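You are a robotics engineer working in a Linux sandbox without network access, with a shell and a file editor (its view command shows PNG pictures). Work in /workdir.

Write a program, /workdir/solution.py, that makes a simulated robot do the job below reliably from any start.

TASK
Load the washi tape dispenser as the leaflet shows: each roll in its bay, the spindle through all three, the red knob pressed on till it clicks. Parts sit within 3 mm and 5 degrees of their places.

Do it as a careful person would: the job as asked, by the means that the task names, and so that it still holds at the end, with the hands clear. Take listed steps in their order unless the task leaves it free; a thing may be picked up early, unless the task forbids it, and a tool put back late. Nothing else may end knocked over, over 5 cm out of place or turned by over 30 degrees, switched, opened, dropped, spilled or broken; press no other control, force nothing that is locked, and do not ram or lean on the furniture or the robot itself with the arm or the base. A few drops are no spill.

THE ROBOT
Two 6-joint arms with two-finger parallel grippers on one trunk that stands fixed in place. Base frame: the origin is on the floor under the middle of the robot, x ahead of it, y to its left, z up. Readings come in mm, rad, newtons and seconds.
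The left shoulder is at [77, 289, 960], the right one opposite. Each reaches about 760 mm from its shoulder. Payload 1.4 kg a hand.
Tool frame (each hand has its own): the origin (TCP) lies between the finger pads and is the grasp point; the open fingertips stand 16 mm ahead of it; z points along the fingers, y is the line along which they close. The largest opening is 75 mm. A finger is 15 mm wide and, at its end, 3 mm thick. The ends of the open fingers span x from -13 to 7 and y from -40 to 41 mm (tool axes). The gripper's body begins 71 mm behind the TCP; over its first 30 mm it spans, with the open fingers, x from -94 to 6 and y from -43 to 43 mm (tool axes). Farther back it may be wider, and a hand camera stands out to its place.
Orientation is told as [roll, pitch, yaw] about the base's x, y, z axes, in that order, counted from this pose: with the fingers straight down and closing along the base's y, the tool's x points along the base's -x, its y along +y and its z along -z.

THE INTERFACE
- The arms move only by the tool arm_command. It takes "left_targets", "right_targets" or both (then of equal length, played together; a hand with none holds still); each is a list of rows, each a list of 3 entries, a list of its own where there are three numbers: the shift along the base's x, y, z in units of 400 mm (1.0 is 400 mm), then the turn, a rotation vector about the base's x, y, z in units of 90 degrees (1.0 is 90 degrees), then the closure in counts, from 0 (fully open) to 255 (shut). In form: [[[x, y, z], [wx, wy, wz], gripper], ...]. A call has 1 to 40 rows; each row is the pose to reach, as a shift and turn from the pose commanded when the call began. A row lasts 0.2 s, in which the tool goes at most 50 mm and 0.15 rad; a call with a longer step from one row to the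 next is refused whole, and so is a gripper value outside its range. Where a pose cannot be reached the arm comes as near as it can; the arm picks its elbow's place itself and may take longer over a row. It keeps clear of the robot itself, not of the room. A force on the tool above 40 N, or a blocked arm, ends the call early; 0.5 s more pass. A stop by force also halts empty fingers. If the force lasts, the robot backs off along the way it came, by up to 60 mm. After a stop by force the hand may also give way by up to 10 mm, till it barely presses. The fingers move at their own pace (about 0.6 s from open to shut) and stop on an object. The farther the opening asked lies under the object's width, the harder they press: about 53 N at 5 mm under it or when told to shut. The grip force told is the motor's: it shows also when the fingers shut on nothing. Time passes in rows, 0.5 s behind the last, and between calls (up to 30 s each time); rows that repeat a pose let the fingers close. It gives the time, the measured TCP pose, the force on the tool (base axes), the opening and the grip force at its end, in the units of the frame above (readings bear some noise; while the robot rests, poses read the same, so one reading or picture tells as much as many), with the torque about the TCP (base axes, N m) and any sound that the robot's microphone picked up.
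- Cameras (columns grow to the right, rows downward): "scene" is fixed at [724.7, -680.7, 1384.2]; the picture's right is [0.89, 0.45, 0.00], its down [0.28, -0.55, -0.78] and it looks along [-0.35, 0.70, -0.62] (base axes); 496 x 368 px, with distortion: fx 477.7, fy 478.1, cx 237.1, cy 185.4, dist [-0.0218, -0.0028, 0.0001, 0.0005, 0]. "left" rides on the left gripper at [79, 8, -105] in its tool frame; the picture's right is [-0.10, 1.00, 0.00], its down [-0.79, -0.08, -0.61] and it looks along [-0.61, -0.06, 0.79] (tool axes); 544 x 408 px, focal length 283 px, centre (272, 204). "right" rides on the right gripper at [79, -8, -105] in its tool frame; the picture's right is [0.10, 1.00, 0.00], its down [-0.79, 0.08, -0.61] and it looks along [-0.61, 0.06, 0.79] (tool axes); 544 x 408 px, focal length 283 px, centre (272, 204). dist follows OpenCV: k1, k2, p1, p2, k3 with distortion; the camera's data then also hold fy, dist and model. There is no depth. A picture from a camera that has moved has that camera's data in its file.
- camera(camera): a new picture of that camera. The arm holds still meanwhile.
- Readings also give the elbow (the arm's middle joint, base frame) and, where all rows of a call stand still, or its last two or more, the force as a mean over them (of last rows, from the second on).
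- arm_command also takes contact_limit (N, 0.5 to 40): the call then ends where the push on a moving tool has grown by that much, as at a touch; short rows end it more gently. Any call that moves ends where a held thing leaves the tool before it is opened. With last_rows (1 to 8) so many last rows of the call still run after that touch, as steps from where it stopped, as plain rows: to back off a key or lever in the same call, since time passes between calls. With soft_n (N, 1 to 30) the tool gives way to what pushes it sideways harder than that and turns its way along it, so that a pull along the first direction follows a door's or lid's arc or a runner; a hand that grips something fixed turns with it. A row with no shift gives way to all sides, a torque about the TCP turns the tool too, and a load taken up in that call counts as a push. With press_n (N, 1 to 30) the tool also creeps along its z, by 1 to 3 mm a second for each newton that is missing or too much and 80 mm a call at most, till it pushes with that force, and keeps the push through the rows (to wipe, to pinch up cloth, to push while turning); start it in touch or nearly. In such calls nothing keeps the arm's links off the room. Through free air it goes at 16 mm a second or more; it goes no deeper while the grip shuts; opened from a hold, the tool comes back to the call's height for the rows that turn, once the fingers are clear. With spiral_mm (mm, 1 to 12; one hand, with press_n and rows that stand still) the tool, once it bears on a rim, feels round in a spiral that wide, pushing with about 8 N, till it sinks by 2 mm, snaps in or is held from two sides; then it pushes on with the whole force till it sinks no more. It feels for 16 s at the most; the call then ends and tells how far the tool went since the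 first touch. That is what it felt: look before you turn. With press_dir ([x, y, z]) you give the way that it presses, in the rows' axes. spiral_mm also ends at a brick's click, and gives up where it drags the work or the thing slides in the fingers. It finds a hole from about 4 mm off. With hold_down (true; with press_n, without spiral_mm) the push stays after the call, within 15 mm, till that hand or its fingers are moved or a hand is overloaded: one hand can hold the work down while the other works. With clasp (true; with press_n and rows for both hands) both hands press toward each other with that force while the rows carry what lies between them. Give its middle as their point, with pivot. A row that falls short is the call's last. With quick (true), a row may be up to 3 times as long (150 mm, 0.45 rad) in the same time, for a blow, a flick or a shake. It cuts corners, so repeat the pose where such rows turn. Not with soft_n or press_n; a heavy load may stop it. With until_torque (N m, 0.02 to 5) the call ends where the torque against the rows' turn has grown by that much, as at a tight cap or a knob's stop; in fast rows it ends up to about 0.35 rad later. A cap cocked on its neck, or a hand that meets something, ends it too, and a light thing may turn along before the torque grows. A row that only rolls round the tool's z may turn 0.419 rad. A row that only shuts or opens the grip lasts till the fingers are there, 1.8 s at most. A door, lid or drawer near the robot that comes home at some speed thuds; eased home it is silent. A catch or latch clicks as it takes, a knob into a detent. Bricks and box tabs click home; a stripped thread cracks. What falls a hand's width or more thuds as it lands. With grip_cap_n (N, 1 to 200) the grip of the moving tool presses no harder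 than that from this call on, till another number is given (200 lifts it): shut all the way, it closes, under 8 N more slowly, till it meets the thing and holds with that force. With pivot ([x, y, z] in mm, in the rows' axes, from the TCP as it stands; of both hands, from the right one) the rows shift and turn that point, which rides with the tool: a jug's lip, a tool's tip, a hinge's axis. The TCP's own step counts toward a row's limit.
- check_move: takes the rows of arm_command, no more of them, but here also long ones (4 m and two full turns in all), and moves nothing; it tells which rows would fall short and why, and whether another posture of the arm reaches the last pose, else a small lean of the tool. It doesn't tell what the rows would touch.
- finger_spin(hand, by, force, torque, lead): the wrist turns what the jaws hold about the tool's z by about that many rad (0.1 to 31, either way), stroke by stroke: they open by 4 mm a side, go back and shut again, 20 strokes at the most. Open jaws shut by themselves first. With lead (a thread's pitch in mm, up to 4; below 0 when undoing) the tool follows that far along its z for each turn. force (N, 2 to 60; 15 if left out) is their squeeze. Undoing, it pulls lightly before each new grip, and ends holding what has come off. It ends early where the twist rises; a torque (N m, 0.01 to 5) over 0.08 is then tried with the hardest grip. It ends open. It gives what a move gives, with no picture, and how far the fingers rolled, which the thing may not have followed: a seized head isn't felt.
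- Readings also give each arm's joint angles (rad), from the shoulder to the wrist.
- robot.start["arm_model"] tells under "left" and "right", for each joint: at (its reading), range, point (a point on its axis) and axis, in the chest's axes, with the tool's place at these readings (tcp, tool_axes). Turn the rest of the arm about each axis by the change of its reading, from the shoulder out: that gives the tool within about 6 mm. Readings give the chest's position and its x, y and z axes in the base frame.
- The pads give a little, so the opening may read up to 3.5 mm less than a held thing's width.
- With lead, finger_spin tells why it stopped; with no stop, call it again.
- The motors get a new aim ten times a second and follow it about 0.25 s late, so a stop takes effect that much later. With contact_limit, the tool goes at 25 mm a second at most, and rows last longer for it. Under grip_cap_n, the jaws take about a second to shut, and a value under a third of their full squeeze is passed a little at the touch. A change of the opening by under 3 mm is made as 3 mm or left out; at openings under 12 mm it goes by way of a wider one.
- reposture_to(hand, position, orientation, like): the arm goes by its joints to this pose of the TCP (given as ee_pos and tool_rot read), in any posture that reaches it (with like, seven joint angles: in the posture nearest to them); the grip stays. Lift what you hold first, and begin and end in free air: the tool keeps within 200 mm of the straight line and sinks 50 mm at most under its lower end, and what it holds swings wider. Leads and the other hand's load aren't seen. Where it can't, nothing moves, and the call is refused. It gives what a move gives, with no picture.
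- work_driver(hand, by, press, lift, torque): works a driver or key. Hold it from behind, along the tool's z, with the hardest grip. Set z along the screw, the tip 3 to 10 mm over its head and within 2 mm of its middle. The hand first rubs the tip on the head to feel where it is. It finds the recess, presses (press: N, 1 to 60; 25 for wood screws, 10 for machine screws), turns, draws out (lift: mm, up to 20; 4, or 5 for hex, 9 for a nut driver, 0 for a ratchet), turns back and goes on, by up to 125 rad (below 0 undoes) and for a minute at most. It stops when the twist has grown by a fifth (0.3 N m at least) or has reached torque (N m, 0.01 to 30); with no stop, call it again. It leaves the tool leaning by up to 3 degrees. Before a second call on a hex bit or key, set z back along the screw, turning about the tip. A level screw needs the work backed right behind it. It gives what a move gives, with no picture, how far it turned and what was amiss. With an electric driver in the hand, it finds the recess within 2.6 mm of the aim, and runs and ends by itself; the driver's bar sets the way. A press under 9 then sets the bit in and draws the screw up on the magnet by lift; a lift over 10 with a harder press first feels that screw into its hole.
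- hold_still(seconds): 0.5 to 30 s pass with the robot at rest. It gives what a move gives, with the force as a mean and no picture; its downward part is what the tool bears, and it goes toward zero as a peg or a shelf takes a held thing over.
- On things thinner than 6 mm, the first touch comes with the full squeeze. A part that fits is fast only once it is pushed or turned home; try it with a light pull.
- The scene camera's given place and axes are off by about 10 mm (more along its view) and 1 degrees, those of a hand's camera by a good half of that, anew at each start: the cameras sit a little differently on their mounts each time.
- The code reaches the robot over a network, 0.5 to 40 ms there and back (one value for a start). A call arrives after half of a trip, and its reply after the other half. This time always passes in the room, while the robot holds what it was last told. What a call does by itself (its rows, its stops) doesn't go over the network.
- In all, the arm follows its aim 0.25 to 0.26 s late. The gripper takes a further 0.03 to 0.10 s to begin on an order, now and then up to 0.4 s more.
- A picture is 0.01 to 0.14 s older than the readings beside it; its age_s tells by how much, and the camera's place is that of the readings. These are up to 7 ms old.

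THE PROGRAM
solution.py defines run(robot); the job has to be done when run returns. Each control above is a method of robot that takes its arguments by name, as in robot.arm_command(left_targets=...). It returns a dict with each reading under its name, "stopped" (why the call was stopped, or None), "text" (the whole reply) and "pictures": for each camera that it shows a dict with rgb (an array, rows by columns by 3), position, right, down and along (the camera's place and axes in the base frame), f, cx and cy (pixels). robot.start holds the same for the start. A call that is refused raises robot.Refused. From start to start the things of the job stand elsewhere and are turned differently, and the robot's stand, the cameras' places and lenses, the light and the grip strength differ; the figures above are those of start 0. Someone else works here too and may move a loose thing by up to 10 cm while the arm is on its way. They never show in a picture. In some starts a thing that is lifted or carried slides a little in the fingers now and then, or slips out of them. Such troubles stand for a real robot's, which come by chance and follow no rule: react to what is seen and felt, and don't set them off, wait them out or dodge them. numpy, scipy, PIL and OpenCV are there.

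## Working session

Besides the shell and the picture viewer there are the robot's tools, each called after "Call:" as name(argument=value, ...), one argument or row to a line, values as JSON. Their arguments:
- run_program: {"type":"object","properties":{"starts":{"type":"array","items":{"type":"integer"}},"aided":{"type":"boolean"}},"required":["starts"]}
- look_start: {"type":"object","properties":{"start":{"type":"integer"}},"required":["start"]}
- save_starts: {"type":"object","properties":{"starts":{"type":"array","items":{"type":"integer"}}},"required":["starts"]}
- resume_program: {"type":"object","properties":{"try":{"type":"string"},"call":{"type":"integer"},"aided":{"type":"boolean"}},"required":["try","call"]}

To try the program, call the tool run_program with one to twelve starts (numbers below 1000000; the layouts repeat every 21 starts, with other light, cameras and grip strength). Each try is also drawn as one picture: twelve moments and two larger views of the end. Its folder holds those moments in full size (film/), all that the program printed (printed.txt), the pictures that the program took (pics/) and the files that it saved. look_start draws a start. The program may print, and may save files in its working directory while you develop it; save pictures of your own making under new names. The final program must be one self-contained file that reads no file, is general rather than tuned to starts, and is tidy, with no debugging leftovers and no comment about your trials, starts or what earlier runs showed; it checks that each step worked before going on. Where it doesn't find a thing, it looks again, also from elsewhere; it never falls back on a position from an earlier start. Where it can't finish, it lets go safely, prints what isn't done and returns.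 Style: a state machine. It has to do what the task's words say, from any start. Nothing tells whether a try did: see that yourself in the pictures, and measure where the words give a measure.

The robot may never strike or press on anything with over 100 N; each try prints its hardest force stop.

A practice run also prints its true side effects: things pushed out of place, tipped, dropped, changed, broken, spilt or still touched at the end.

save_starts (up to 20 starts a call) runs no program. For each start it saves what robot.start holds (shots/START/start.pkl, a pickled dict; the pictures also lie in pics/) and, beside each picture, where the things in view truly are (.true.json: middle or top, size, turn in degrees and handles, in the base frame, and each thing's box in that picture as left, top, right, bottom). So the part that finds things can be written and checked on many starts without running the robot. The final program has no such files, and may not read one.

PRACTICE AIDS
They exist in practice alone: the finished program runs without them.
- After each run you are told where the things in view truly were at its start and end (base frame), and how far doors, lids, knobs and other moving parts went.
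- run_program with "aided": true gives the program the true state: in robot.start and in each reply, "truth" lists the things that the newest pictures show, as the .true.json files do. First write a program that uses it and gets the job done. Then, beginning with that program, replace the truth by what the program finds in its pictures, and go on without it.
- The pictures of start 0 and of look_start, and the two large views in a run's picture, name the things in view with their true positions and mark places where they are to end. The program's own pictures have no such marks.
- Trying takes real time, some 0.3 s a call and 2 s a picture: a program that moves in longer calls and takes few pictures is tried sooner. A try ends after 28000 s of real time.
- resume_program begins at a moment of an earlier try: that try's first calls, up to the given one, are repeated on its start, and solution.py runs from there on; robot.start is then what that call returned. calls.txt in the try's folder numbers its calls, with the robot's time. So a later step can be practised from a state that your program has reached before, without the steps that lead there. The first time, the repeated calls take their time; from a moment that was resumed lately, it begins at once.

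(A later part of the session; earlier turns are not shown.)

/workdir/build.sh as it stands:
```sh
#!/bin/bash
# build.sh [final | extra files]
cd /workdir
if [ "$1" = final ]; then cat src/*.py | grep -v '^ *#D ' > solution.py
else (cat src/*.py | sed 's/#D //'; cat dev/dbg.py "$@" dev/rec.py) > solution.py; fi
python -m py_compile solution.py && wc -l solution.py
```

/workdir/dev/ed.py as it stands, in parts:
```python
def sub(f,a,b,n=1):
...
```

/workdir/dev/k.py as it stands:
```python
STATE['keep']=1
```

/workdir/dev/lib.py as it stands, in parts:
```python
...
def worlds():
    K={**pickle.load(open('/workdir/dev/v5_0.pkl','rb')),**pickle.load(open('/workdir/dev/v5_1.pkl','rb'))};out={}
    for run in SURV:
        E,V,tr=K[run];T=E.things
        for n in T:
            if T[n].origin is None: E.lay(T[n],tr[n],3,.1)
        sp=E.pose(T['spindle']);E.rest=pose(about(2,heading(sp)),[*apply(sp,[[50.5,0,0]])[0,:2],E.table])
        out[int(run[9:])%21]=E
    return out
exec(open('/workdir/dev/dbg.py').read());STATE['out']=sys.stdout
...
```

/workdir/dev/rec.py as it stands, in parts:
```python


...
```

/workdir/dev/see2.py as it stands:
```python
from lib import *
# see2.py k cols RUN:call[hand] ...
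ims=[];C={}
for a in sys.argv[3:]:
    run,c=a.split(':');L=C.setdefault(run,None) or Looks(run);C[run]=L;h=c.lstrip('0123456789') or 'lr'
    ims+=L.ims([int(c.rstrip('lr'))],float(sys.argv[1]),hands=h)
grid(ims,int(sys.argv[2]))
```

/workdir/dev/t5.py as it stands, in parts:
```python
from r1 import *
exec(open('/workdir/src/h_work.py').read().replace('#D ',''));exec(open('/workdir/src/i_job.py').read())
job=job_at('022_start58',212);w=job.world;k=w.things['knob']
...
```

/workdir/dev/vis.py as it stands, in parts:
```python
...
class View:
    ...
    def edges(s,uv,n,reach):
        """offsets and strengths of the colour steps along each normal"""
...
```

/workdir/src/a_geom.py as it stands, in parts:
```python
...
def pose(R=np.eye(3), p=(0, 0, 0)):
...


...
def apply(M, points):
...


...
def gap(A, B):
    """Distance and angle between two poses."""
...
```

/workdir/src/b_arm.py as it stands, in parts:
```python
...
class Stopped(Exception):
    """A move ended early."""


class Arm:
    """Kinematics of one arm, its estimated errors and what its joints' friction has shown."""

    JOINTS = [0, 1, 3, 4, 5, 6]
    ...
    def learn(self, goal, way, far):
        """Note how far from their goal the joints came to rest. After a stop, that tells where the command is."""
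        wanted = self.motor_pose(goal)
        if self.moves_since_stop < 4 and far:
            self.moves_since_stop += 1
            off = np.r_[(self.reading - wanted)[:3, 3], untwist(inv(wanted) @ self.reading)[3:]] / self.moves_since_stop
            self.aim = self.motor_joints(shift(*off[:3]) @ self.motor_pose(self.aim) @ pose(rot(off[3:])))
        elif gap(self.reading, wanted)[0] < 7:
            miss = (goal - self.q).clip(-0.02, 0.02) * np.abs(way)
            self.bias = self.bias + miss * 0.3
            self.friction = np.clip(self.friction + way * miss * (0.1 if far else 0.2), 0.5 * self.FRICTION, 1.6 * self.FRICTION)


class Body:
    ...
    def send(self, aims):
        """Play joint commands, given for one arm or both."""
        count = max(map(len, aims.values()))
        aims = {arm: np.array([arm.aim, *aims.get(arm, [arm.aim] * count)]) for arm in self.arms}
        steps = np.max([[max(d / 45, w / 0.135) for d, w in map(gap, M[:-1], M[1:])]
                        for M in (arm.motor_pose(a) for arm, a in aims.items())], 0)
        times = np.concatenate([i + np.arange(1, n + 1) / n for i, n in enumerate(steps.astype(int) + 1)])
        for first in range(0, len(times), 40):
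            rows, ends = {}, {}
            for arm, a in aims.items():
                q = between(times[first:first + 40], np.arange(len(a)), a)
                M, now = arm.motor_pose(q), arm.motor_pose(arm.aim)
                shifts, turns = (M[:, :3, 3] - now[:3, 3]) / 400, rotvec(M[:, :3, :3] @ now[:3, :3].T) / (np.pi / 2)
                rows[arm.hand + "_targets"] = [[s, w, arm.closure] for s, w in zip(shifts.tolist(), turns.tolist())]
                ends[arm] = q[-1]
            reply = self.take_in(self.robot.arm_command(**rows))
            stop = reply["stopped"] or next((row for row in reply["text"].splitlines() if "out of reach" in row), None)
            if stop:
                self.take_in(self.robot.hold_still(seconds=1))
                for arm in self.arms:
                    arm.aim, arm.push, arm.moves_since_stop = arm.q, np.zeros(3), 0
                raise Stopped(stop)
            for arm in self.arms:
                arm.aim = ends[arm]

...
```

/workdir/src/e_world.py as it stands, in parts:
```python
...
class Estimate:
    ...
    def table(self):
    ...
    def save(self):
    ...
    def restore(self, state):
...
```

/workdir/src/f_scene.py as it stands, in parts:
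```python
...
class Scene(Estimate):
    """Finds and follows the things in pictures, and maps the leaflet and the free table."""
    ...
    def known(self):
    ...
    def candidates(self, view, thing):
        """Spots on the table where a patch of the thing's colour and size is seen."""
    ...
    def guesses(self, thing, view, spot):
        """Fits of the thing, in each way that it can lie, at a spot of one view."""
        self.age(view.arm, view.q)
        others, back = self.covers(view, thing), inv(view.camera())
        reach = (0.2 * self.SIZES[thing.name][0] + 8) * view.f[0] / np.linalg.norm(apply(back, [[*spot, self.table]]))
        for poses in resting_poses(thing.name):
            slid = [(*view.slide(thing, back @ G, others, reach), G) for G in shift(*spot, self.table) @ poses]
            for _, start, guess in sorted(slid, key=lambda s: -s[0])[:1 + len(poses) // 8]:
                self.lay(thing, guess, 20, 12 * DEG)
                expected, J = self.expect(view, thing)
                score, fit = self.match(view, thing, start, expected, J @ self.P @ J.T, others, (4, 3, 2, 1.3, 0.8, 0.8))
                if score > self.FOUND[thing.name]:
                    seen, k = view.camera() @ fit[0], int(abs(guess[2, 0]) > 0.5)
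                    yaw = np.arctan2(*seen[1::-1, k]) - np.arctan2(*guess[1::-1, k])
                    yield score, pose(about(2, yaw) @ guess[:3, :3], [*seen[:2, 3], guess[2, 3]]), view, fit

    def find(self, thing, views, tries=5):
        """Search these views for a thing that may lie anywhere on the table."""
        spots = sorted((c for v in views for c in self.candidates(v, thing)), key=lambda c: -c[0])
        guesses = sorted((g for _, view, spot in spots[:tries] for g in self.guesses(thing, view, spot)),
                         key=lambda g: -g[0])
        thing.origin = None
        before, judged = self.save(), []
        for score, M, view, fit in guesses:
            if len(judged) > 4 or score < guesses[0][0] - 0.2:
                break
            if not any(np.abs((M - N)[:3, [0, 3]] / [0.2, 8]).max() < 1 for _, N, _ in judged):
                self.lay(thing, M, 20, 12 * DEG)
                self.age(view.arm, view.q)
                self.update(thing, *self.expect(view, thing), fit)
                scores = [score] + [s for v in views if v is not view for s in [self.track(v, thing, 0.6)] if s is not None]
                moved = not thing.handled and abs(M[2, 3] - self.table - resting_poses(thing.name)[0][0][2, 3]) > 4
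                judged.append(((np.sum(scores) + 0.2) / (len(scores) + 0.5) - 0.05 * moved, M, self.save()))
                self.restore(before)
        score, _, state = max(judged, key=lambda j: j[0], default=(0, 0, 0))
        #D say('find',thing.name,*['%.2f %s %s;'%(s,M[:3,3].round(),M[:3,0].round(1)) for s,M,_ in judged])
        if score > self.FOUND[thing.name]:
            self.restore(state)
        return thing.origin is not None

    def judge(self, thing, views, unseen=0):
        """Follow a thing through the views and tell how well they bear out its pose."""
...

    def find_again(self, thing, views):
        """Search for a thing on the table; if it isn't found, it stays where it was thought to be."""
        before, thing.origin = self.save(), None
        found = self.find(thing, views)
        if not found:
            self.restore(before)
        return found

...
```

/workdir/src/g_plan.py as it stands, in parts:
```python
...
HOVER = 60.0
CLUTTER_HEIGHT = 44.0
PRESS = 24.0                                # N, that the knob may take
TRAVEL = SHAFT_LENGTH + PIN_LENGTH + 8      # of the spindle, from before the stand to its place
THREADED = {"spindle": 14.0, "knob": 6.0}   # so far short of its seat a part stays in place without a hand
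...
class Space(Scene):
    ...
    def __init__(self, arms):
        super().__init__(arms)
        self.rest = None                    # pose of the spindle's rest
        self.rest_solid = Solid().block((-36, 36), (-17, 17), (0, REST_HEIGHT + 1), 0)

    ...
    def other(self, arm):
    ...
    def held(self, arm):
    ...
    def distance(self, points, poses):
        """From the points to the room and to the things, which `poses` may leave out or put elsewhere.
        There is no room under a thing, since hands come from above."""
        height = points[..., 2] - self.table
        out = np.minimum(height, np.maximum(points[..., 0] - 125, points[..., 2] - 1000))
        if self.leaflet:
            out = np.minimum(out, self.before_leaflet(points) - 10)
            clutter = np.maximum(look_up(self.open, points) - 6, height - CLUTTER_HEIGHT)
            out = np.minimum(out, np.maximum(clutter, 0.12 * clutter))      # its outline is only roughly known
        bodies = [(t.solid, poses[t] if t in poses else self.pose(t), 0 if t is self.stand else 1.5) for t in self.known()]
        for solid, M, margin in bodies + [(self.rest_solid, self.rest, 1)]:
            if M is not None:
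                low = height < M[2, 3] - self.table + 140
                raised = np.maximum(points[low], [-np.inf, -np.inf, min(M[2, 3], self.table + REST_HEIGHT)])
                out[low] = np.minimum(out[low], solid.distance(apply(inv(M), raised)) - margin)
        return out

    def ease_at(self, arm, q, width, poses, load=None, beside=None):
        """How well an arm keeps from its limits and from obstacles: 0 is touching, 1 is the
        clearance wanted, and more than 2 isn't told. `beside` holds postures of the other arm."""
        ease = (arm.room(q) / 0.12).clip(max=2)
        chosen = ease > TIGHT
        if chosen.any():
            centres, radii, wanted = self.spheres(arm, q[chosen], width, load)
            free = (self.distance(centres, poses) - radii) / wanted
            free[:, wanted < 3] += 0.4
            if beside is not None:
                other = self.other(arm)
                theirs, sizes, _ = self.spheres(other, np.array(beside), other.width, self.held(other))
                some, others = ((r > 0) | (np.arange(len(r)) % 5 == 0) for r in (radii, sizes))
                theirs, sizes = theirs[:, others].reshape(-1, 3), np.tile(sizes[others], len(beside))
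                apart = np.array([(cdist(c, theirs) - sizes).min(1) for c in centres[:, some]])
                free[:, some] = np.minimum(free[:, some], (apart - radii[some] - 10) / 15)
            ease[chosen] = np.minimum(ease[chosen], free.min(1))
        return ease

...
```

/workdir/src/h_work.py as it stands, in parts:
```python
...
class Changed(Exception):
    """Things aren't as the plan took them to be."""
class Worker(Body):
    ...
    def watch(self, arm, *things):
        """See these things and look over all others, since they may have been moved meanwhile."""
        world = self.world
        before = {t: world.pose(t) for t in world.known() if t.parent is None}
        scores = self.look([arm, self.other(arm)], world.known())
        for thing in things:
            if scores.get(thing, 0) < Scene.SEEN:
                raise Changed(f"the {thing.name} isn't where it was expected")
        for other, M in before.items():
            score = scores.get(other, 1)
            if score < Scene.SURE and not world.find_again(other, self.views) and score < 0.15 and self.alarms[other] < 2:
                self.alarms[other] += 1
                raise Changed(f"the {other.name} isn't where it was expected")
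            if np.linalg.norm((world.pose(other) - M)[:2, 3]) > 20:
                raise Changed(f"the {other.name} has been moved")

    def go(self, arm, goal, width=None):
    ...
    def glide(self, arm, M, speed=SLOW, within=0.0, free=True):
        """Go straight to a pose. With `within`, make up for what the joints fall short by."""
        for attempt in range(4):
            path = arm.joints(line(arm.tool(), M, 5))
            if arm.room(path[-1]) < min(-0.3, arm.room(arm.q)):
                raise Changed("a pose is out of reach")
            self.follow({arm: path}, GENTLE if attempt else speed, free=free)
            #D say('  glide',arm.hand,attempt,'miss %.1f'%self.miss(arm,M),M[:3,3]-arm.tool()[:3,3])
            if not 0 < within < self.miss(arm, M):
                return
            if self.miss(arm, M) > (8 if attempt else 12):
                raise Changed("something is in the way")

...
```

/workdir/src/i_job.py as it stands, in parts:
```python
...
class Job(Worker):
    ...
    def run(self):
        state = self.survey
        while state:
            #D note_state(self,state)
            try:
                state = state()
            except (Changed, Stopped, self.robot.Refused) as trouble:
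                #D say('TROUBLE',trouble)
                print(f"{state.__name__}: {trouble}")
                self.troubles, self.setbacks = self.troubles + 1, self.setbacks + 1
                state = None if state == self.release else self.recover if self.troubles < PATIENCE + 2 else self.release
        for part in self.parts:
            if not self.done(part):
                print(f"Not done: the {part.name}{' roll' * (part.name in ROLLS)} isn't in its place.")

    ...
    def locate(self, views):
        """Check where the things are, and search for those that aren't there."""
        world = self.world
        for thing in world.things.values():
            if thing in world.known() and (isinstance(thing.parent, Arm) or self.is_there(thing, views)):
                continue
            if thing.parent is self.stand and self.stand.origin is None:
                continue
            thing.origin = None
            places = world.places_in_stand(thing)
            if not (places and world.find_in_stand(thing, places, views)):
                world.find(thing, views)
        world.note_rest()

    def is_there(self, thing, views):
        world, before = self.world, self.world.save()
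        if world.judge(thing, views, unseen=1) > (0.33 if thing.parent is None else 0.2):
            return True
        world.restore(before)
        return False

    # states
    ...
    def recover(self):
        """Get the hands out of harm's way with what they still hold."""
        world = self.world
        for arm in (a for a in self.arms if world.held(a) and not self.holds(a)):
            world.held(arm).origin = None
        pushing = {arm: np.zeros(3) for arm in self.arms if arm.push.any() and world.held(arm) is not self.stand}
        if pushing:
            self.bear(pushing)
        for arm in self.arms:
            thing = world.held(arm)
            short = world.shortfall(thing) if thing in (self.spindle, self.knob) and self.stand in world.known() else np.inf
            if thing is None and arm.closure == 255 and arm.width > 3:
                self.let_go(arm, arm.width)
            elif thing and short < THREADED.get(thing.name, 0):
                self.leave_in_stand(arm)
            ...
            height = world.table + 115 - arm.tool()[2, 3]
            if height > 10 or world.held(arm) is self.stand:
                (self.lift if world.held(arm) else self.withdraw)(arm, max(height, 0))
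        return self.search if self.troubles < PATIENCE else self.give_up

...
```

```bash
cd /workdir && awk '$1>=19 && $1<=45' runs/024_start65/log.txt | cut -c1-220 | grep -v CHECKP | head -70; echo; grep -v "^ *[0-9]*     " runs/024_start66/log.txt | grep -v "CHECKP\|glide" | cut -c1-240 | sed -n 3,75p
```

```text
 19 judge stand [7.1 6.6 7.6 6.4]
 19 judge teal [8.1 5.6]
 19 judge pink [7.  6.3 6.5 6.1]
 19 judge yellow [8.  5.7]
 19 judge spindle [4.8 8.4 5.2]
 19 judge knob [7.6 8.6 7.9]
 19 == STATE choose
 19 world sta(512,127,737|-50) tea(273,117,747|-26) pin(433,60,745|152) yel(362,148,750|147) spi(573,-87,761|132) kno(645,28,746|-173) table 737.5
 19 goal [500. 120.] -50 [] now -1.4 then -1.4
 19 == STATE fetch teal left 2.1 load
 19 go right 1 2.0
 20 go left 1 2.0
 23     pic 12 l teal 0.73 
 23     pic 12 l pink 0.75 
 23     pic 12 l yellow 0.79 
 23     pic 12 r stand 0.66 
 23     pic 12 r pink 0.63 
 23     pic 12 r spindle 0.49 LOW
 23     pic 12 r knob 0.76 
 24   glide left 0 miss 2.2 [ 0.7 -2.1  0. ]
 25   glide left 1 miss 2.4 [-1.6  1.8  0.2]
 26   glide left 2 miss 2.7 [ 0.9 -2.5  0. ]
 27   glide left 3 miss 0.7 [ 0.   0.  -0.7]
 28     pic 13 l teal -0.19 LOW
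 28 TROUBLE the teal isn't where it was expected
 28 == STATE recover
 29   glide left 0 miss 0.4 [-0.3 -0.2  0.2]
 29 == STATE search
 31 go left 1 2.0
 33 go right 1 2.0
 35 judge stand [6.8 6.5 7.6 6.3]
 35 judge teal [-1.6 -1.5]
 35 find teal 0.66 [347.  65. 748.] [ 0. -0. -1.];
 35 judge pink [7.4 6.4 6.7 6.1]
 35 judge yellow [8.  5.9]
 35 judge spindle [4.5 8.5 5.4]
 35 judge knob [8.  8.8 7.8]
 35 == STATE choose
 35 world sta(512,128,737|-50) tea(347,64,747|83) pin(433,60,745|159) yel(362,148,750|138) spi(573,-86,761|132) kno(646,29,746|-157) table 737.5
 35 goal [500. 120.] -50 [] now -1.4 then -1.4
 35 == STATE fetch teal left 2.1 load
 35 go right 1 2.0
 36 go left 1 2.0
 39     pic 19 l teal 0.72 
 39     pic 19 l pink 0.81 
 39     pic 19 l yellow 0.77 
 39     pic 19 l spindle 0.86 
 39     pic 19 r stand 0.65 
 39     pic 19 r pink 0.63 
 39     pic 19 r spindle 0.47 LOW
 39     pic 19 r knob 0.79 
 40   glide left 0 miss 1.5 [ 0.2  0.2 -1.4]
 41     pic 20 l teal 0.79 
 42   glide left 0 miss 1.4 [-0.2  0.  -1.4]
 43     pic 21 l teal 0.79 
 44   glide left 0 miss 1.7 [-0.8  0.6 -1.3]
 45   glide left 1 miss 1.8 [-0.2  1.2 -1.2]

  9 find teal 0.58 [354. 124. 746.] [ 0. -0. -1.];
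  9 find pink 0.57 [434. 219. 743.] [ 0. -0. -1.];
  9 find yellow 0.53 [377.  30. 748.] [ 0.  0. -1.];
  9 find spindle 0.60 [ 554. -123.  758.] [-0.6  0.8  0. ]; 0.52 [ 556. -122.  748.] [-0.5  0.8 -0.1]; 0.59 [ 546. -114.  758.] [-0.6  0.8  0. ]; 0.50 [ 547. -111.  748.] [-0.5  0.9 -0.1]; 0.54 [ 539. -104.  758.] [-0.6  0.8  0. ];
  9 find knob 0.70 [450.   3. 743.] [ 0. -0. -1.]; 0.52 [446.  -1. 748.] [0.8 0.6 0. ]; 0.47 [447.   5. 748.] [-0.8  0.6  0. ]; 0.55 [450.   3. 743.] [ 0. -0.  1.];
  9 == STATE choose
  9 world sta(589,21,733|-61) tea(353,123,744|98) pin(434,220,741|-177) yel(374,28,746|110) spi(550,-124,757|124) kno(449,1,742|-18) table 733.9
  9 goal [520.  40.] -40 [] now -4.6 then 0.0
  9 == STATE fetch stand left 1.7 [520.  40.]
  9 go right 1 2.0
 10 go left 1 2.0
 13 TROUBLE the stand isn't where it was expected
 13 == STATE recover
 13 == STATE search
 15 go left 1 2.0
 17 go right 1 2.0
 19 judge stand [-0.1 -1.  -0.3 -1.4]
 19 find stand 0.60 [534.  81. 734.] [ 0.4 -0.9  0. ];
 19 judge teal [4.2 5.1]
 19 judge pink [7.1 4.6]
 19 judge yellow [4.5 6.7 4.6]
 19 judge spindle [4.  8.1 4.5]
 19 judge knob [7.1 7.8 7.4]
 19 == STATE choose
 19 world sta(532,77,734|-64) tea(353,124,744|93) pin(435,221,742|-168) yel(376,29,747|81) spi(551,-121,758|124) kno(450,2,743|-58) table 734.4
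 19 goal [480.  80.] -40 [] now -2.8 then 0.0
 19 == STATE fetch stand left 1.7 [480.  80.]
 19 go right 1 2.0
 20 go left 1 2.0
 23 find teal 0.40 [355. 124. 746.] [ 0. -0. -1.];
 23 find spindle
 28 clasp stand 11.8 [ 1.  -0.5 -0.5  0.1 -0.   0.1]
 31 == STATE set_down
 31 go left 1 2.0
 34 find spindle 0.33 [606. 167. 760.] [0.9 0.4 0. ]; 0.42 [627. 176. 750.] [-1.   0.  -0.1]; 0.45 [608. 168. 760.] [-1.  0.  0.];
 34 TROUBLE the spindle has been moved
 34 == STATE recover
 36 == STATE search
 38 go right 1 2.0
 40 judge teal [7.8 4.5 4.9]
 40 judge pink [6.7 4.6]
 40 judge yellow [4.5 5.2]
 40 judge spindle [3.9 1.4]
 40 find spindle 0.42 [ 553. -123.  760.] [-0.6  0.8  0. ]; 0.34 [ 563. -123.  750.] [-0.5  0.9 -0.1];
 40 judge knob [7.4 7.3]
 40 go left 1 2.0
 43 go right 1 2.0
 45 go right 1 1.3
 47 go right 1 1.3
 49 judge teal [7.9 4.6 4.9 5.2 5.4 4.9]
 49 judge pink [6.8 4.6 7.1 3.8 3.3]
 49 judge yellow [4.6 5.2 4.9 5.2 5.2]
 49 find spindle 0.46 [ 553. -123.  760.] [-0.6  0.8  0. ]; 0.37 [ 563. -123.  750.] [-0.5  0.9 -0.1];
 49 judge knob [7.3 7.4 7.3 7.3 6.7 6.5]
 49 == STATE choose
 49 world sta(489,183,805|-40) tea(354,124,746|88) pin(434,220,744|167) yel(376,29,749|60) spi(553,-122,760|124) kno(450,3,745|-63) table 736.1
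 49 == STATE go_on
 49 == STATE set_down
 49 go right 1 2.0
 50 go left 1 2.0
 53 find spindle 0.46 [610. 169. 760.] [-1. -0.  0.];
 53 TROUBLE the spindle has been moved
 53 == STATE recover
 55 == STATE search
 57 go right 1 2.0
 59 judge teal [7.6 4.4 5. ]
 59 judge pink [6.9 4.4]
 59 judge yellow [5.  5.1]
 59 judge spindle [3.6 1.5]
 59 find spindle 0.41 [ 554. -123.  760.] [-0.6  0.8  0. ];
 59 judge knob [7.3 7.3]
 59 go left 1 2.0
 62 go right 1 2.0
```

```bash
cd /workdir/dev && export OMP_NUM_THREADS=1 OPENBLAS_NUM_THREADS=1 && awk '$1==23 || $1==34' ../runs/024_start66/log.txt | cut -c1-150; python see2.py 1.3 2 024_start66:23 024_start66:34
```

```text
 23     pic 14 l stand 0.69 
 23     pic 14 l pink 0.65 
 23     pic 14 r stand 0.57 
 23     pic 14 r teal 0.41 LOW
 23     pic 14 r yellow 0.46 LOW
 23     pic 14 r spindle 0.38 LOW
 23     pic 14 r knob 0.72 
 23 find teal 0.40 [355. 124. 746.] [ 0. -0. -1.];
 23 find spindle
 34     pic 19 l stand 0.77 
 34     pic 19 l teal 0.75 
 34     pic 19 l pink 0.69 
 34     pic 19 r stand 0.55 
 34     pic 19 r teal 0.44 LOW
 34     pic 19 r yellow 0.43 LOW
 34     pic 19 r spindle 0.36 LOW
 34     pic 19 r knob 0.72 
 34 find spindle 0.33 [606. 167. 760.] [0.9 0.4 0. ]; 0.42 [627. 176. 750.] [-1.   0.  -0.1]; 0.45 [608. 168. 760.] [-1.  0.  0.];
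 34 TROUBLE the spindle has been moved
 34 == STATE recover
 34 CHECKPOINT recover
```

View /workdir/v/a.png

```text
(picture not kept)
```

```bash
cd /workdir && cat src/d_view.py
```

```text
# ---------------------------------------------------------------- pictures

def picture_pose(picture):
    U, _, V = np.linalg.svd(np.array([picture["right"], picture["down"], picture["along"]]).T)
    return pose(U @ V, picture["position"])


# Ranges of hue, saturation and brightness, with the table taken as white.
COLOURS = {"stand": [(8, 34), (0.22, 1), (0, 0.65)], "teal": [(150, 195), (0.15, 1), (0.1, 9)],
           "pink": [(-35, 5), (0.13, 0.42), (0.35, 9)], "yellow": [(39, 68), (0.36, 1), (0.3, 9)],
           "spindle": [(26, 44), (0.2, 0.52), (0.55, 9)], "knob": [(-8, 14), (0.42, 1), (0.2, 9)],
           "table": [(-99, 399), (-1, 0.13), (0.35, 9)]}
CELL = 4.0
GRID = np.moveaxis(np.mgrid[140:860:CELL, -520:520:CELL], 0, -1)    # the ground within reach


class View:
    """One picture of a hand's camera. Poses handed to it are in the camera's frame."""

    def __init__(self, picture, arm, arms=()):
        self.arm, self.width = arm, arm.width
        self.q = arm.motor_joints(picture_pose(picture) @ inv(arm.given_mount))
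        self.postures = [(a, self.q if a is arm else a.q, a.width) for a in arms]
        self.f = np.array([picture["f"], picture.get("fy", picture["f"])])
        self.centre = np.array([picture["cx"], picture["cy"]]) - 0.5
        self.image = cv2.GaussianBlur(np.asarray(picture["rgb"], np.float32), (0, 0), 0.6)
        self.size = np.array(self.image.shape[1::-1])
        self.cache = {}

    def camera(self, error=None):
        return self.arm.tool(self.q, error) @ self.arm.mount

    def project(self, points):
        return points[..., :2] / np.maximum(points[..., 2:], 1) * self.f + self.centre

    def inside(self, uv, margin=3):
        return ((uv > margin) & (uv < self.size - 1 - margin)).all(-1)

    def sample(self, image, uv):
        return cv2.remap(image, np.asarray(uv, np.float32), None, cv2.INTER_LINEAR, borderMode=cv2.BORDER_REPLICATE)

    def normals(self, points, tangents):
        """Pixels of edge points, the edges' normals there and the pixels to a millimetre along them."""
        uv = self.project(points)
        t = self.project(points + tangents) - uv
        scale = np.linalg.norm(t, axis=-1) + 1e-9
        return uv, t[..., ::-1] * [-1, 1] / scale[..., None], scale

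    def sees(self, points, others):
        seen = (points[:, 2] > 25) & self.inside(self.project(points))
        for other, place, margin in others:
            back = inv(place)
            seen[seen] = ~other.hides(back[:3, 3], apply(back, points[seen]), margin)
        return seen

    def outline(self, solid, M, others):
        """The solid's edge points that are in sight, with pixels, normals and length in pixels."""
        edges = solid.visible(inv(M)[:3, 3])
        points = apply(M, edges[:, :3])
        seen = self.sees(points, others)
        edges = edges[seen]
        uv, normals, scale = self.normals(points[seen], edges[:, 3:6] @ M[:3, :3].T)
        return edges[:, :3], uv, normals, edges[:, 13] * scale

    def silhouette(self, solid, M):
        mask = np.zeros(self.image.shape[:2], np.uint8)
        for corners in solid.corners:
            points = apply(M, corners)
            if points[:, 2].max() > 20:
                uv = self.project(np.c_[points[:, :2], points[:, 2].clip(min=5)]).clip(-2e4, 2e4)
                cv2.fillConvexPoly(mask, cv2.convexHull((uv * 8).astype(np.int32)), 1, shift=3)
        return mask

    def colour(self, name):
        """How much each pixel has the colour of this thing."""
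        if "hsv" not in self.cache:
            soft = cv2.GaussianBlur(self.image, (0, 0), 0.7)
            glare = ((soft[..., :1] - 235) / 15).clip(0, 1)
            hsv = cv2.cvtColor(np.float32(soft / self.arm.white), cv2.COLOR_RGB2HSV)
            hsv[..., 0] = (hsv[..., 0] + 60) % 360 - 60
            self.cache["hsv"] = hsv, glare
        if name not in self.cache:
            (hsv, glare), (low, high) = self.cache["hsv"], np.float32(COLOURS[name]).T
            if name != "table":             # glare pales a colour and turns it toward yellow
                low, high = low * (1 - glare * np.float32([0, 0.4, 0])), high + glare * np.float32([25, 0, 0])
            depth = np.minimum(hsv - low, high - hsv) / np.float32([5, 0.06, 0.12])
            self.cache[name] = (depth.min(2) + 0.5).clip(0, 1)
        return self.cache[name]

    def unclear(self):
        """How much each pixel is too bright or too dark to tell its colour."""
        hsv, glare = self.cache["hsv"]
        return np.maximum(glare[..., 0], (3 - 10 * hsv[..., 2]).clip(0, 1))

    def clear_of(self, others):
        mask = sum(self.silhouette(solid, M) for solid, M, _ in others)
        return np.float32(cv2.dilate(mask, np.ones((5, 5))) == 0)

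    def at(self, image, points):
        """The image's values where these points of the room are seen, and zero outside it."""
        uv = self.project(apply(inv(self.camera()), points))
        return cv2.remap(image, np.float32(uv), None, cv2.INTER_LINEAR)

    def from_above(self, image, height):
        return self.at(image, np.dstack([GRID, np.full(GRID.shape[:2], height)]))

    def steps(self, uv, normals, reach, rising=False):
        """Places and strengths of the steps of colour along each normal."""
        offsets = np.arange(-reach - 1, reach + 1.1, 0.5)
        grid = uv[:, None] + offsets[:, None] * normals[:, None]
        along = normals[:, None, ::-1] * [1, -1]
        colours = sum(self.sample(self.image, grid + k * along) for k in (-1.2, 0, 1.2)) / 3
        change = colours[:, 2:] - colours[:, :-2]
        size = change.mean(2).clip(min=0) * 1.7 if rising else np.linalg.norm(change, axis=2)
        a, b, c = size[:, :-2], size[:, 1:-1], size[:, 2:]
        peak = (b > a) & (b >= c)
        k = b / (3 + 0.05 * colours[:, 2:-2].mean(2))
        places = offsets[2:-2] + peak * 0.25 * (a - c) / np.minimum(a - 2 * b + c, -1e-6)
        return places, peak * k * k / (1 + k * k) * (0.5 + k.clip(max=6) / 12)

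    def pull(self, M, points, uv, normals, length, steps, blur):
        """Least squares terms that draw the points of a thing at M to the steps, and how well they agree."""
        places, strength = steps
        seen = apply(M, points)
        miss = places - ((self.project(seen) - uv) * normals).sum(1)[:, None]
        near = strength * np.exp(-0.5 * (miss / blur) ** 2)
        total = near.sum(1)
        weight = total / (total + 0.25) * length / 5 / (blur ** 2 + 0.1)
        n = normals * self.f
        g = np.c_[n, -(n * seen[:, :2]).sum(1) / seen[:, 2]] / seen[:, 2:] @ M[:3, :3]
        J = np.c_[g, np.cross(points, g)]
        return (J.T @ (J * weight[:, None]), J.T @ (weight * (near * miss).sum(1) / (total + 1e-9)),
                near.max(1) @ length / length.sum())

    def fit(self, solid, M, expected, spread, others, blurs):
        """Fit a solid's edges to the picture from pose M on; `spread` is the covariance of `expected`."""
        prior = np.linalg.inv(spread)
        for blur in blurs:
            points, uv, normals, length = self.outline(solid, M, others)
            if length.sum() < 20:
                return None
            steps = self.steps(uv, normals, int(2.5 * blur + 1.5))
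            for _ in range(4):
                H, g, _ = self.pull(M, points, uv, normals, length, steps, blur)
                M = M @ twist(np.linalg.solve(H + prior, g + prior @ untwist(inv(M) @ expected)))
        return (M, *self.pull(M, points, uv, normals, length, steps, 0.8))

    def patch(self, thing, M, others):
        """Pixels of points on the thing's faces that are in sight."""
        points = apply(M, thing.solid.skin(inv(M)[:3, 3]))
        return self.project(points[self.sees(points, others)])

    def slide(self, thing, M, others, reach):
        """Slide a thing across the picture to where its edges and its colour meet the picture's best."""
        if "directions" not in self.cache:
            soft = cv2.GaussianBlur(self.image, (0, 0), 1.0)
            gx, gy = (cv2.Sobel(soft, -1, k, 1 - k) / (16 + 0.24 * soft.mean(2, keepdims=True)) for k in (1, 0))
            maps = [((gx * float(c) + gy * float(s)) ** 2).sum(2) for c, s in circle(1, 16)[:8]]
            maps = [cv2.GaussianBlur(m / (1 + m), (0, 0), 1.3) for m in maps]
            self.cache["directions"] = [np.pad(m - 0.7 * o, 60) for m, o in zip(maps, maps[4:] + maps[:4])]
        _, uv, normals, length = self.outline(thing.solid, M, others)
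        patch, reach = self.patch(thing, M, others), int(min(reach, 60))
        if length.sum() < 20 or len(patch) < 5:
            return 0, M

        def window(image, pixel):
            x, y = np.round(pixel).astype(int) + 60
            return image[y - reach:y + reach + 1, x - reach:x + reach + 1]
        ways = np.round(np.arctan2(normals[:, 1], normals[:, 0]) * 8 / np.pi).astype(int) % 8
        some, colour = range(0, len(uv), len(uv) // 200 + 1), np.pad(self.colour(thing.name), 60)
        total = sum(length[i] * window(self.cache["directions"][ways[i]], uv[i]) for i in some) / (length[some].sum() + 20)
        total *= 0.1 + np.mean([window(colour, p) for p in patch[::len(patch) // 60 + 1]], 0)
        best = np.array(np.unravel_index(total.argmax(), total.shape))[::-1] - reach
        a, b = (unit([*(uv.mean(0) + d - self.centre) / self.f, 1]) for d in (0, best))
        return total.max(), pose(rot(np.cross(a, b))) @ M


def locate_camera(arm, views):
    """Find where the camera sits on the hand from the outline of the open fingers."""
    view, given = views[0], inv(arm.given_mount)
    points, tangents = finger_outline(arm.side, view.width)
    light = cv2.GaussianBlur(np.mean([np.log(v.image.mean(2) + 10) for v in views], 0), (0, 0), 2.5)
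    grid = np.mgrid[-20:21:2, -20:21:2, -20:21:2].reshape(3, -1).T
    uv, normals, _ = view.normals(apply(given, points) + grid[:, None], tangents @ given[:3, :3].T)
    rise = (view.sample(light, uv + 4 * normals) - view.sample(light, uv - 4 * normals)).clip(-0.6, 0.6)
    M = shift(*grid[(rise * view.inside(uv)).mean(1).argmax()]) @ given
    prior = np.diag([0, 0, 0, 1, 1, 1]) * 10 / (0.6 * DEG) ** 2
    for blur in (4, 3, 2, 1.5, 1, 0.7, 0.7):
        uv, normals, scale = view.normals(apply(M, points), tangents @ M[:3, :3].T)
        terms = [v.pull(M, points, uv, normals, 2.5 * scale * view.inside(uv) / len(views),
                        v.steps(uv, normals, int(3 * blur + 1), rising=True), blur) for v in views]
        H, g, agreement = (sum(t) for t in zip(*terms))
        M = M @ twist(np.linalg.solve(H + prior, g + prior @ untwist(inv(M) @ given)))
    arm.mount = inv(M)
    return agreement / len(views)
```

```bash
cd /workdir/dev && cat > t.py <<'E'
from ed import sub
sub('b_arm.py','''    """A move ended early."""
''','''    """A move ended early."""


class Barred(Stopped):
    """The robot left part of a move out, to keep clear of itself."""
''')
sub('b_arm.py','''                raise Stopped(stop)''','''                raise (Stopped if reply["stopped"] else Barred)(stop)''')
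sub('b_arm.py','''elif gap(self.reading, wanted)[0] < 7:''','''elif gap(self.reading, wanted)[0] < 12:''')
sub('h_work.py','''> (8 if attempt else 12):''','''> (8 if attempt > 1 else 12):''')
sub('g_plan.py','''        out = np.minimum(height, np.maximum(points[..., 0] - 125, points[..., 2] - 1000))
''','''        trunk = np.min([np.maximum(points[..., 0] - front, points[..., 2] - top) for front, top in TRUNK], 0)
        out = np.minimum(height, trunk - self.shyness)
''')
sub('g_plan.py','''(apart - radii[some] - 10) / 15)''','''(apart - radii[some] - 12 - self.shyness) / 15)''')
sub('g_plan.py','''CLUTTER_HEIGHT = 44.0
''','''CLUTTER_HEIGHT = 44.0
TRUNK = (168, 872), (130, 1030)             # front and top of the two blocks that the robot's body keeps within
''')
sub('g_plan.py','''        self.rest = None                    # pose of the spindle's rest
''','''        self.shyness = 0.0                  # more room for the robot's own parts, once it has asked for that
        self.rest = None                    # pose of the spindle's rest
''')
sub('i_job.py','''                self.troubles, self.setbacks = self.troubles + 1, self.setbacks + 1
''','''                self.troubles, self.setbacks = self.troubles + 1, self.setbacks + 1
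                self.world.shyness = min(self.world.shyness + 10 * isinstance(trouble, Barred), 20)
''')
sub('i_job.py','''                (self.lift if world.held(arm) else self.withdraw)(arm, max(height, 0))
''','''                with suppress(Barred):
                    (self.lift if world.held(arm) else self.withdraw)(arm, max(height, 0))
''')
sub('f_scene.py','''    def find(self, thing, views, tries=5):
        """Search these views for a thing that may lie anywhere on the table."""
        spots = sorted((c for v in views for c in self.candidates(v, thing)), key=lambda c: -c[0])
        guesses = sorted((g for _, view, spot in spots[:tries] for g in self.guesses(thing, view, spot)),
                         key=lambda g: -g[0])
''','''    def find(self, thing, views, near=None, least=0.0):
        """Search these views for a thing that lies anywhere on the table, or within a push of the point `near`."""
        spots = [c for v in views for c in self.candidates(v, thing) if near is None or np.linalg.norm(c[2] - near) < 140]
        spots.sort(key=lambda c: -c[0])
        guesses = sorted((g for _, view, spot in spots[:5] for g in self.guesses(thing, view, spot)), key=lambda g: -g[0])
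''')
sub('f_scene.py','''        if score > self.FOUND[thing.name]:
            self.restore(state)''','''        if score > max(least, self.FOUND[thing.name]):
            self.restore(state)''')
sub('f_scene.py','''    def find_again(self, thing, views):
        """Search for a thing on the table; if it isn't found, it stays where it was thought to be."""
        before, thing.origin = self.save(), None
        found = self.find(thing, views)
''','''    def find_again(self, thing, views, score):
        """Search round a thing's place, which has this score, for one that is clearly better."""
        middle = apply(self.pose(thing), thing.solid.edges[:, :3]).mean(0)[:2]
        before, thing.origin = self.save(), None
        found = self.find(thing, views, middle, score + 0.15)
''')
sub('h_work.py','''            score = scores.get(other, 1)
            if score < Scene.SURE and not world.find_again(other, self.views) and score < 0.15 and self.alarms[other] < 2:
                self.alarms[other] += 1
                raise Changed(f"the {other.name} isn't where it was expected")
            if np.linalg.norm((world.pose(other) - M)[:2, 3]) > 20:
                raise Changed(f"the {other.name} has been moved")
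''','''            score = scores.get(other, 1) if self.alarms[other] < 3 else 1
            missing = score < Scene.SURE and not world.find_again(other, self.views, score) and score < 0.15
            if missing or np.linalg.norm((world.pose(other) - M)[:2, 3]) > 20:
                self.alarms[other] += 1
                raise Changed(f"the {other.name} isn't where it was")
''')
sub('i_job.py','''            if thing in world.known() and (isinstance(thing.parent, Arm) or self.is_there(thing, views)):
                continue
            if thing.parent is self.stand and self.stand.origin is None:
                continue
            thing.origin = None
''','''            if thing in world.known() and (isinstance(thing.parent, Arm) or self.is_there(thing, views)):
                continue
            if thing.parent is self.stand and self.stand.origin is None:
                continue
            thing.origin = None
''')
sub('i_job.py','''        world, before = self.world, self.world.save()
        if world.judge(thing, views, unseen=1) > (0.33 if thing.parent is None else 0.2):
            return True
        world.restore(before)
        return False
''','''        """Whether a thing is seen at its place, or else near it on the table."""
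        world, before = self.world, self.world.save()
        score = world.judge(thing, views, unseen=1)
        if score > (0.33 if thing.parent is None else 0.2):
            return True
        world.restore(before)
        return thing.parent is None and (world.find_again(thing, views, score) or score > 0.22)
''')
E
python t.py; grep -n "tries\|find(" ../src/*.py v5.py | head -20; cat p4.py
```

```text
../src/f_scene.py:172:    def find(self, thing, views, near=None, least=0.0):
../src/f_scene.py:219:        found = self.find(thing, views, middle, score + 0.15)
../src/i_job.py:66:                world.find(thing, views)
../src/i_job.py:90:        if not world.find(self.stand, views) and not world.find(self.stand, views + self.scout(ELSEWHERE[:2])):
../src/i_job.py:96:            world.find(part, views)
v5.py:8:        t=E.things[n];ok=E.find(t,V)
# simulated planning on all layouts
from lib import *
W=worlds();STATE['out']=open(os.devnull,'w')
def f(M): return '(%d,%d,%d)'%(M[0,3],M[1,3],heading(M)/DEG)
ks=eval(sys.argv[1])
for k in ks:
    E=W[k];T=E.things;t0=time.time();s=f'{k}: {f(E.pose(E.stand))}';sh=Counter()
    for t in T.values(): t.handled=False
    for step in range(16):
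        part=next((p for p in list(T.values())[1:] if not E.loaded(p)),None)
        if part is None: break
        m=E.next_move(part,sh)
        if m is None: s+=' STUCK '+part.name;break
        if m.loads:
            s+=f' {m.thing.name[:3]}:{m.arm.hand[0]}{m.ease:.1f}'+'*'*int(m.arm.side*m.end[0,0]<0);E.put(m.thing,E.pose(E.stand)@m.end,(1,1,1),(0,0,0),E.stand)
            if m.thing.name=='knob':
                l,r=E.arms;S=E.pose(E.stand);ql=l.joints(S@m.end@m.grip);b=E.regrip(T['spindle'],[ql]);qr=r.joints(S@b.end@b.grip);s+=' back %.1f'%b.ease
                for a,q,G,sg in((l,ql,m.grip,1),(r,qr,b.grip,-1)):
                    a.q=q;a.reading=a.motor_pose(q);a.push_point=inv(G)[:3,3];s+=" room %.2f"%a.room(q+a.strain(q,25*sg*S[:3,0],a.push_point))
        else:
            s+=f' [{m.thing.name} {m.arm.hand[0]}{m.ease:.1f} {f(m.end)}]';E.lay(m.thing,m.end,1,.1);sh[m.thing]+=1
    print(s,'%.0fs'%(time.time()-t0),flush=True)
```

```bash
cd /workdir/dev && export OMP_NUM_THREADS=1 OPENBLAS_NUM_THREADS=1 && sed -i 's/^    return out$/    for E in out.values(): E.shyness=0.0\n    return out/' lib.py && grep -n "shyness" lib.py; (python p4.py 'range(0,11)' > /tmp/a.txt 2>&1 &) ; python p4.py 'range(11,21)' > /tmp/b.txt 2>&1; sleep 20; cat /tmp/a.txt /tmp/b.txt
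```

```text
42:    for E in out.values(): E.shyness=0.0
0: (543,-86,-52) tea:l0.9 pin:l0.8 yel:l1.5 spi:r1.7 [knob l1.7 (440,-100,0)] kno:l2.1 back 1.9 room 0.58 room 0.49 12s
1: (507,-32,-38) [stand r1.7 (500,-60,-40)] tea:l2.2 pin:l1.5 yel:l1.5 spi:r1.8 [knob r1.7 (420,0,0)] kno:l2.2 back 1.9 room 0.38 room 0.46 19s
2: (509,125,-50) tea:l2.1 pin:l1.5 yel:l1.5 spi:r1.8 [knob r1.0 (500,20,0)] kno:l2.1 back 1.9 room 0.46 room 0.39 9s
3: (590,20,-61) [stand l1.7 (560,40,-59)] tea:l1.1 pin:l1.5 yel:l1.5 spi:r1.6 kno:l2.1 back 1.9 room 0.44 room 0.42 7s
4: (558,-26,-58) [stand r1.7 (520,-20,-40)] tea:l2.2 pin:l1.5 yel:l1.5 spi:r1.6 kno:l2.1 back 1.8 room 0.37 room 0.37 8s
5: (562,-11,139) [stand r1.7 (520,-20,-149)] [stand l1.7 (520,-20,-59)] tea:l1.0 pin:l1.5 yel:l1.5 spi:r2.0 kno:l2.0 back 2.0 room 0.63 room 0.57 16s
6: (573,-170,-19) [stand r1.7 (540,-160,-59)] tea:l0.7 pin:l0.9 yel:l1.4 spi:r1.9 kno:l2.2 back 2.0 room 0.81 room 0.52 7s
7: (596,91,145) [teal l1.7 (400,200,0)] [stand r1.7 (560,120,165)] [stand l1.7 (540,180,-50)] tea:l2.1 pin:l0.7 yel:l1.5 spi:r1.4 kno:l2.1 back 1.7 room 0.32 room 0.30 17s
8: (508,47,-55) [stand l1.7 (460,60,-59)] tea:r0.9 pin:r1.1 yel:l1.5 spi:r2.1 kno:l2.2 back 2.1 room 0.44 room 0.46 7s
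9: (544,-22,-91) tea:r2.1 pin:l1.5 yel:r1.5 spi:r0.8 kno:l1.7 back 1.9 room 0.15 room 0.26 6s
10: (580,-94,-2) [stand r1.4 (600,-20,-80)] tea:l2.2 pin:l0.9 yel:l0.8 spi:r1.8 kno:l2.2 back 2.0 room 0.20 room 0.37 5s
11: (579,-43,-34) [yellow l1.7 (380,-40,0)] [stand r1.7 (520,-20,-40)] tea:l2.2 pin:l1.5 yel:l1.5 spi:r1.6 kno:l2.2 back 1.8 room 0.36 room 0.37 17s
12: (551,-63,-41) [stand r1.7 (540,-60,-50)] tea:l1.0 pin:l1.5 yel:l1.4 spi:r1.8 [knob r1.7 (460,-100,0)] kno:l2.0 back 1.9 room 0.59 room 0.45 16s
13: (547,71,40) [stand l1.7 (480,80,-40)] tea:l0.7 pin:l1.5 yel:l1.5 spi:r1.7 kno:l2.2 back 1.9 room 0.26 room 0.48 7s
14: (540,64,-170) [yellow r1.7 (460,140,0)] [stand l1.7 (540,60,-70)] tea:l1.3 pin:l1.5 yel:l1.5 spi:r1.4 kno:l2.1 back 2.0 room 0.23 room 0.46 10s
15: (540,62,134) [stand l1.2 (480,100,0)] [stand r1.7 (480,100,-50)] tea:l0.7 pin:l1.5 yel:l1.5 spi:r1.9 kno:l2.2 back 1.9 room 0.51 room 0.57 13s
16: (507,16,-53) [stand l1.7 (500,0,-40)] tea:l2.1 pin:l1.5 yel:l1.5 spi:r1.8 [knob r1.7 (480,-80,0)] kno:l2.1 back 1.9 room 0.31 room 0.45 17s
17: (564,-46,-87) [stand r1.7 (560,-40,-90)] tea:r0.7 pin:l1.5 yel:r2.1 spi:r2.2 kno:l2.0 back 2.0 room 0.19 room 0.33 7s
18: (552,-11,-44) [stand r1.7 (480,80,-50)] tea:l2.2 pin:l1.5 yel:l1.5 spi:r1.9 kno:l2.2 back 1.9 room 0.39 room 0.52 8s
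19: (572,45,-49) [stand l1.7 (540,20,-50)] tea:l1.0 pin:l1.5 yel:l1.5 spi:r1.7 kno:l1.8 back 1.8 room 0.53 room 0.42 7s
20: (552,0,-42) [stand r1.7 (540,0,-50)] tea:l0.8 pin:l1.5 yel:l1.5 spi:r1.7 [knob r1.7 (480,-100,0)] kno:l2.0 back 1.9 room 0.48 room 0.45 15s
```

```bash
cd /workdir && ./build.sh dev/k.py
```

```text
2245 solution.py
```

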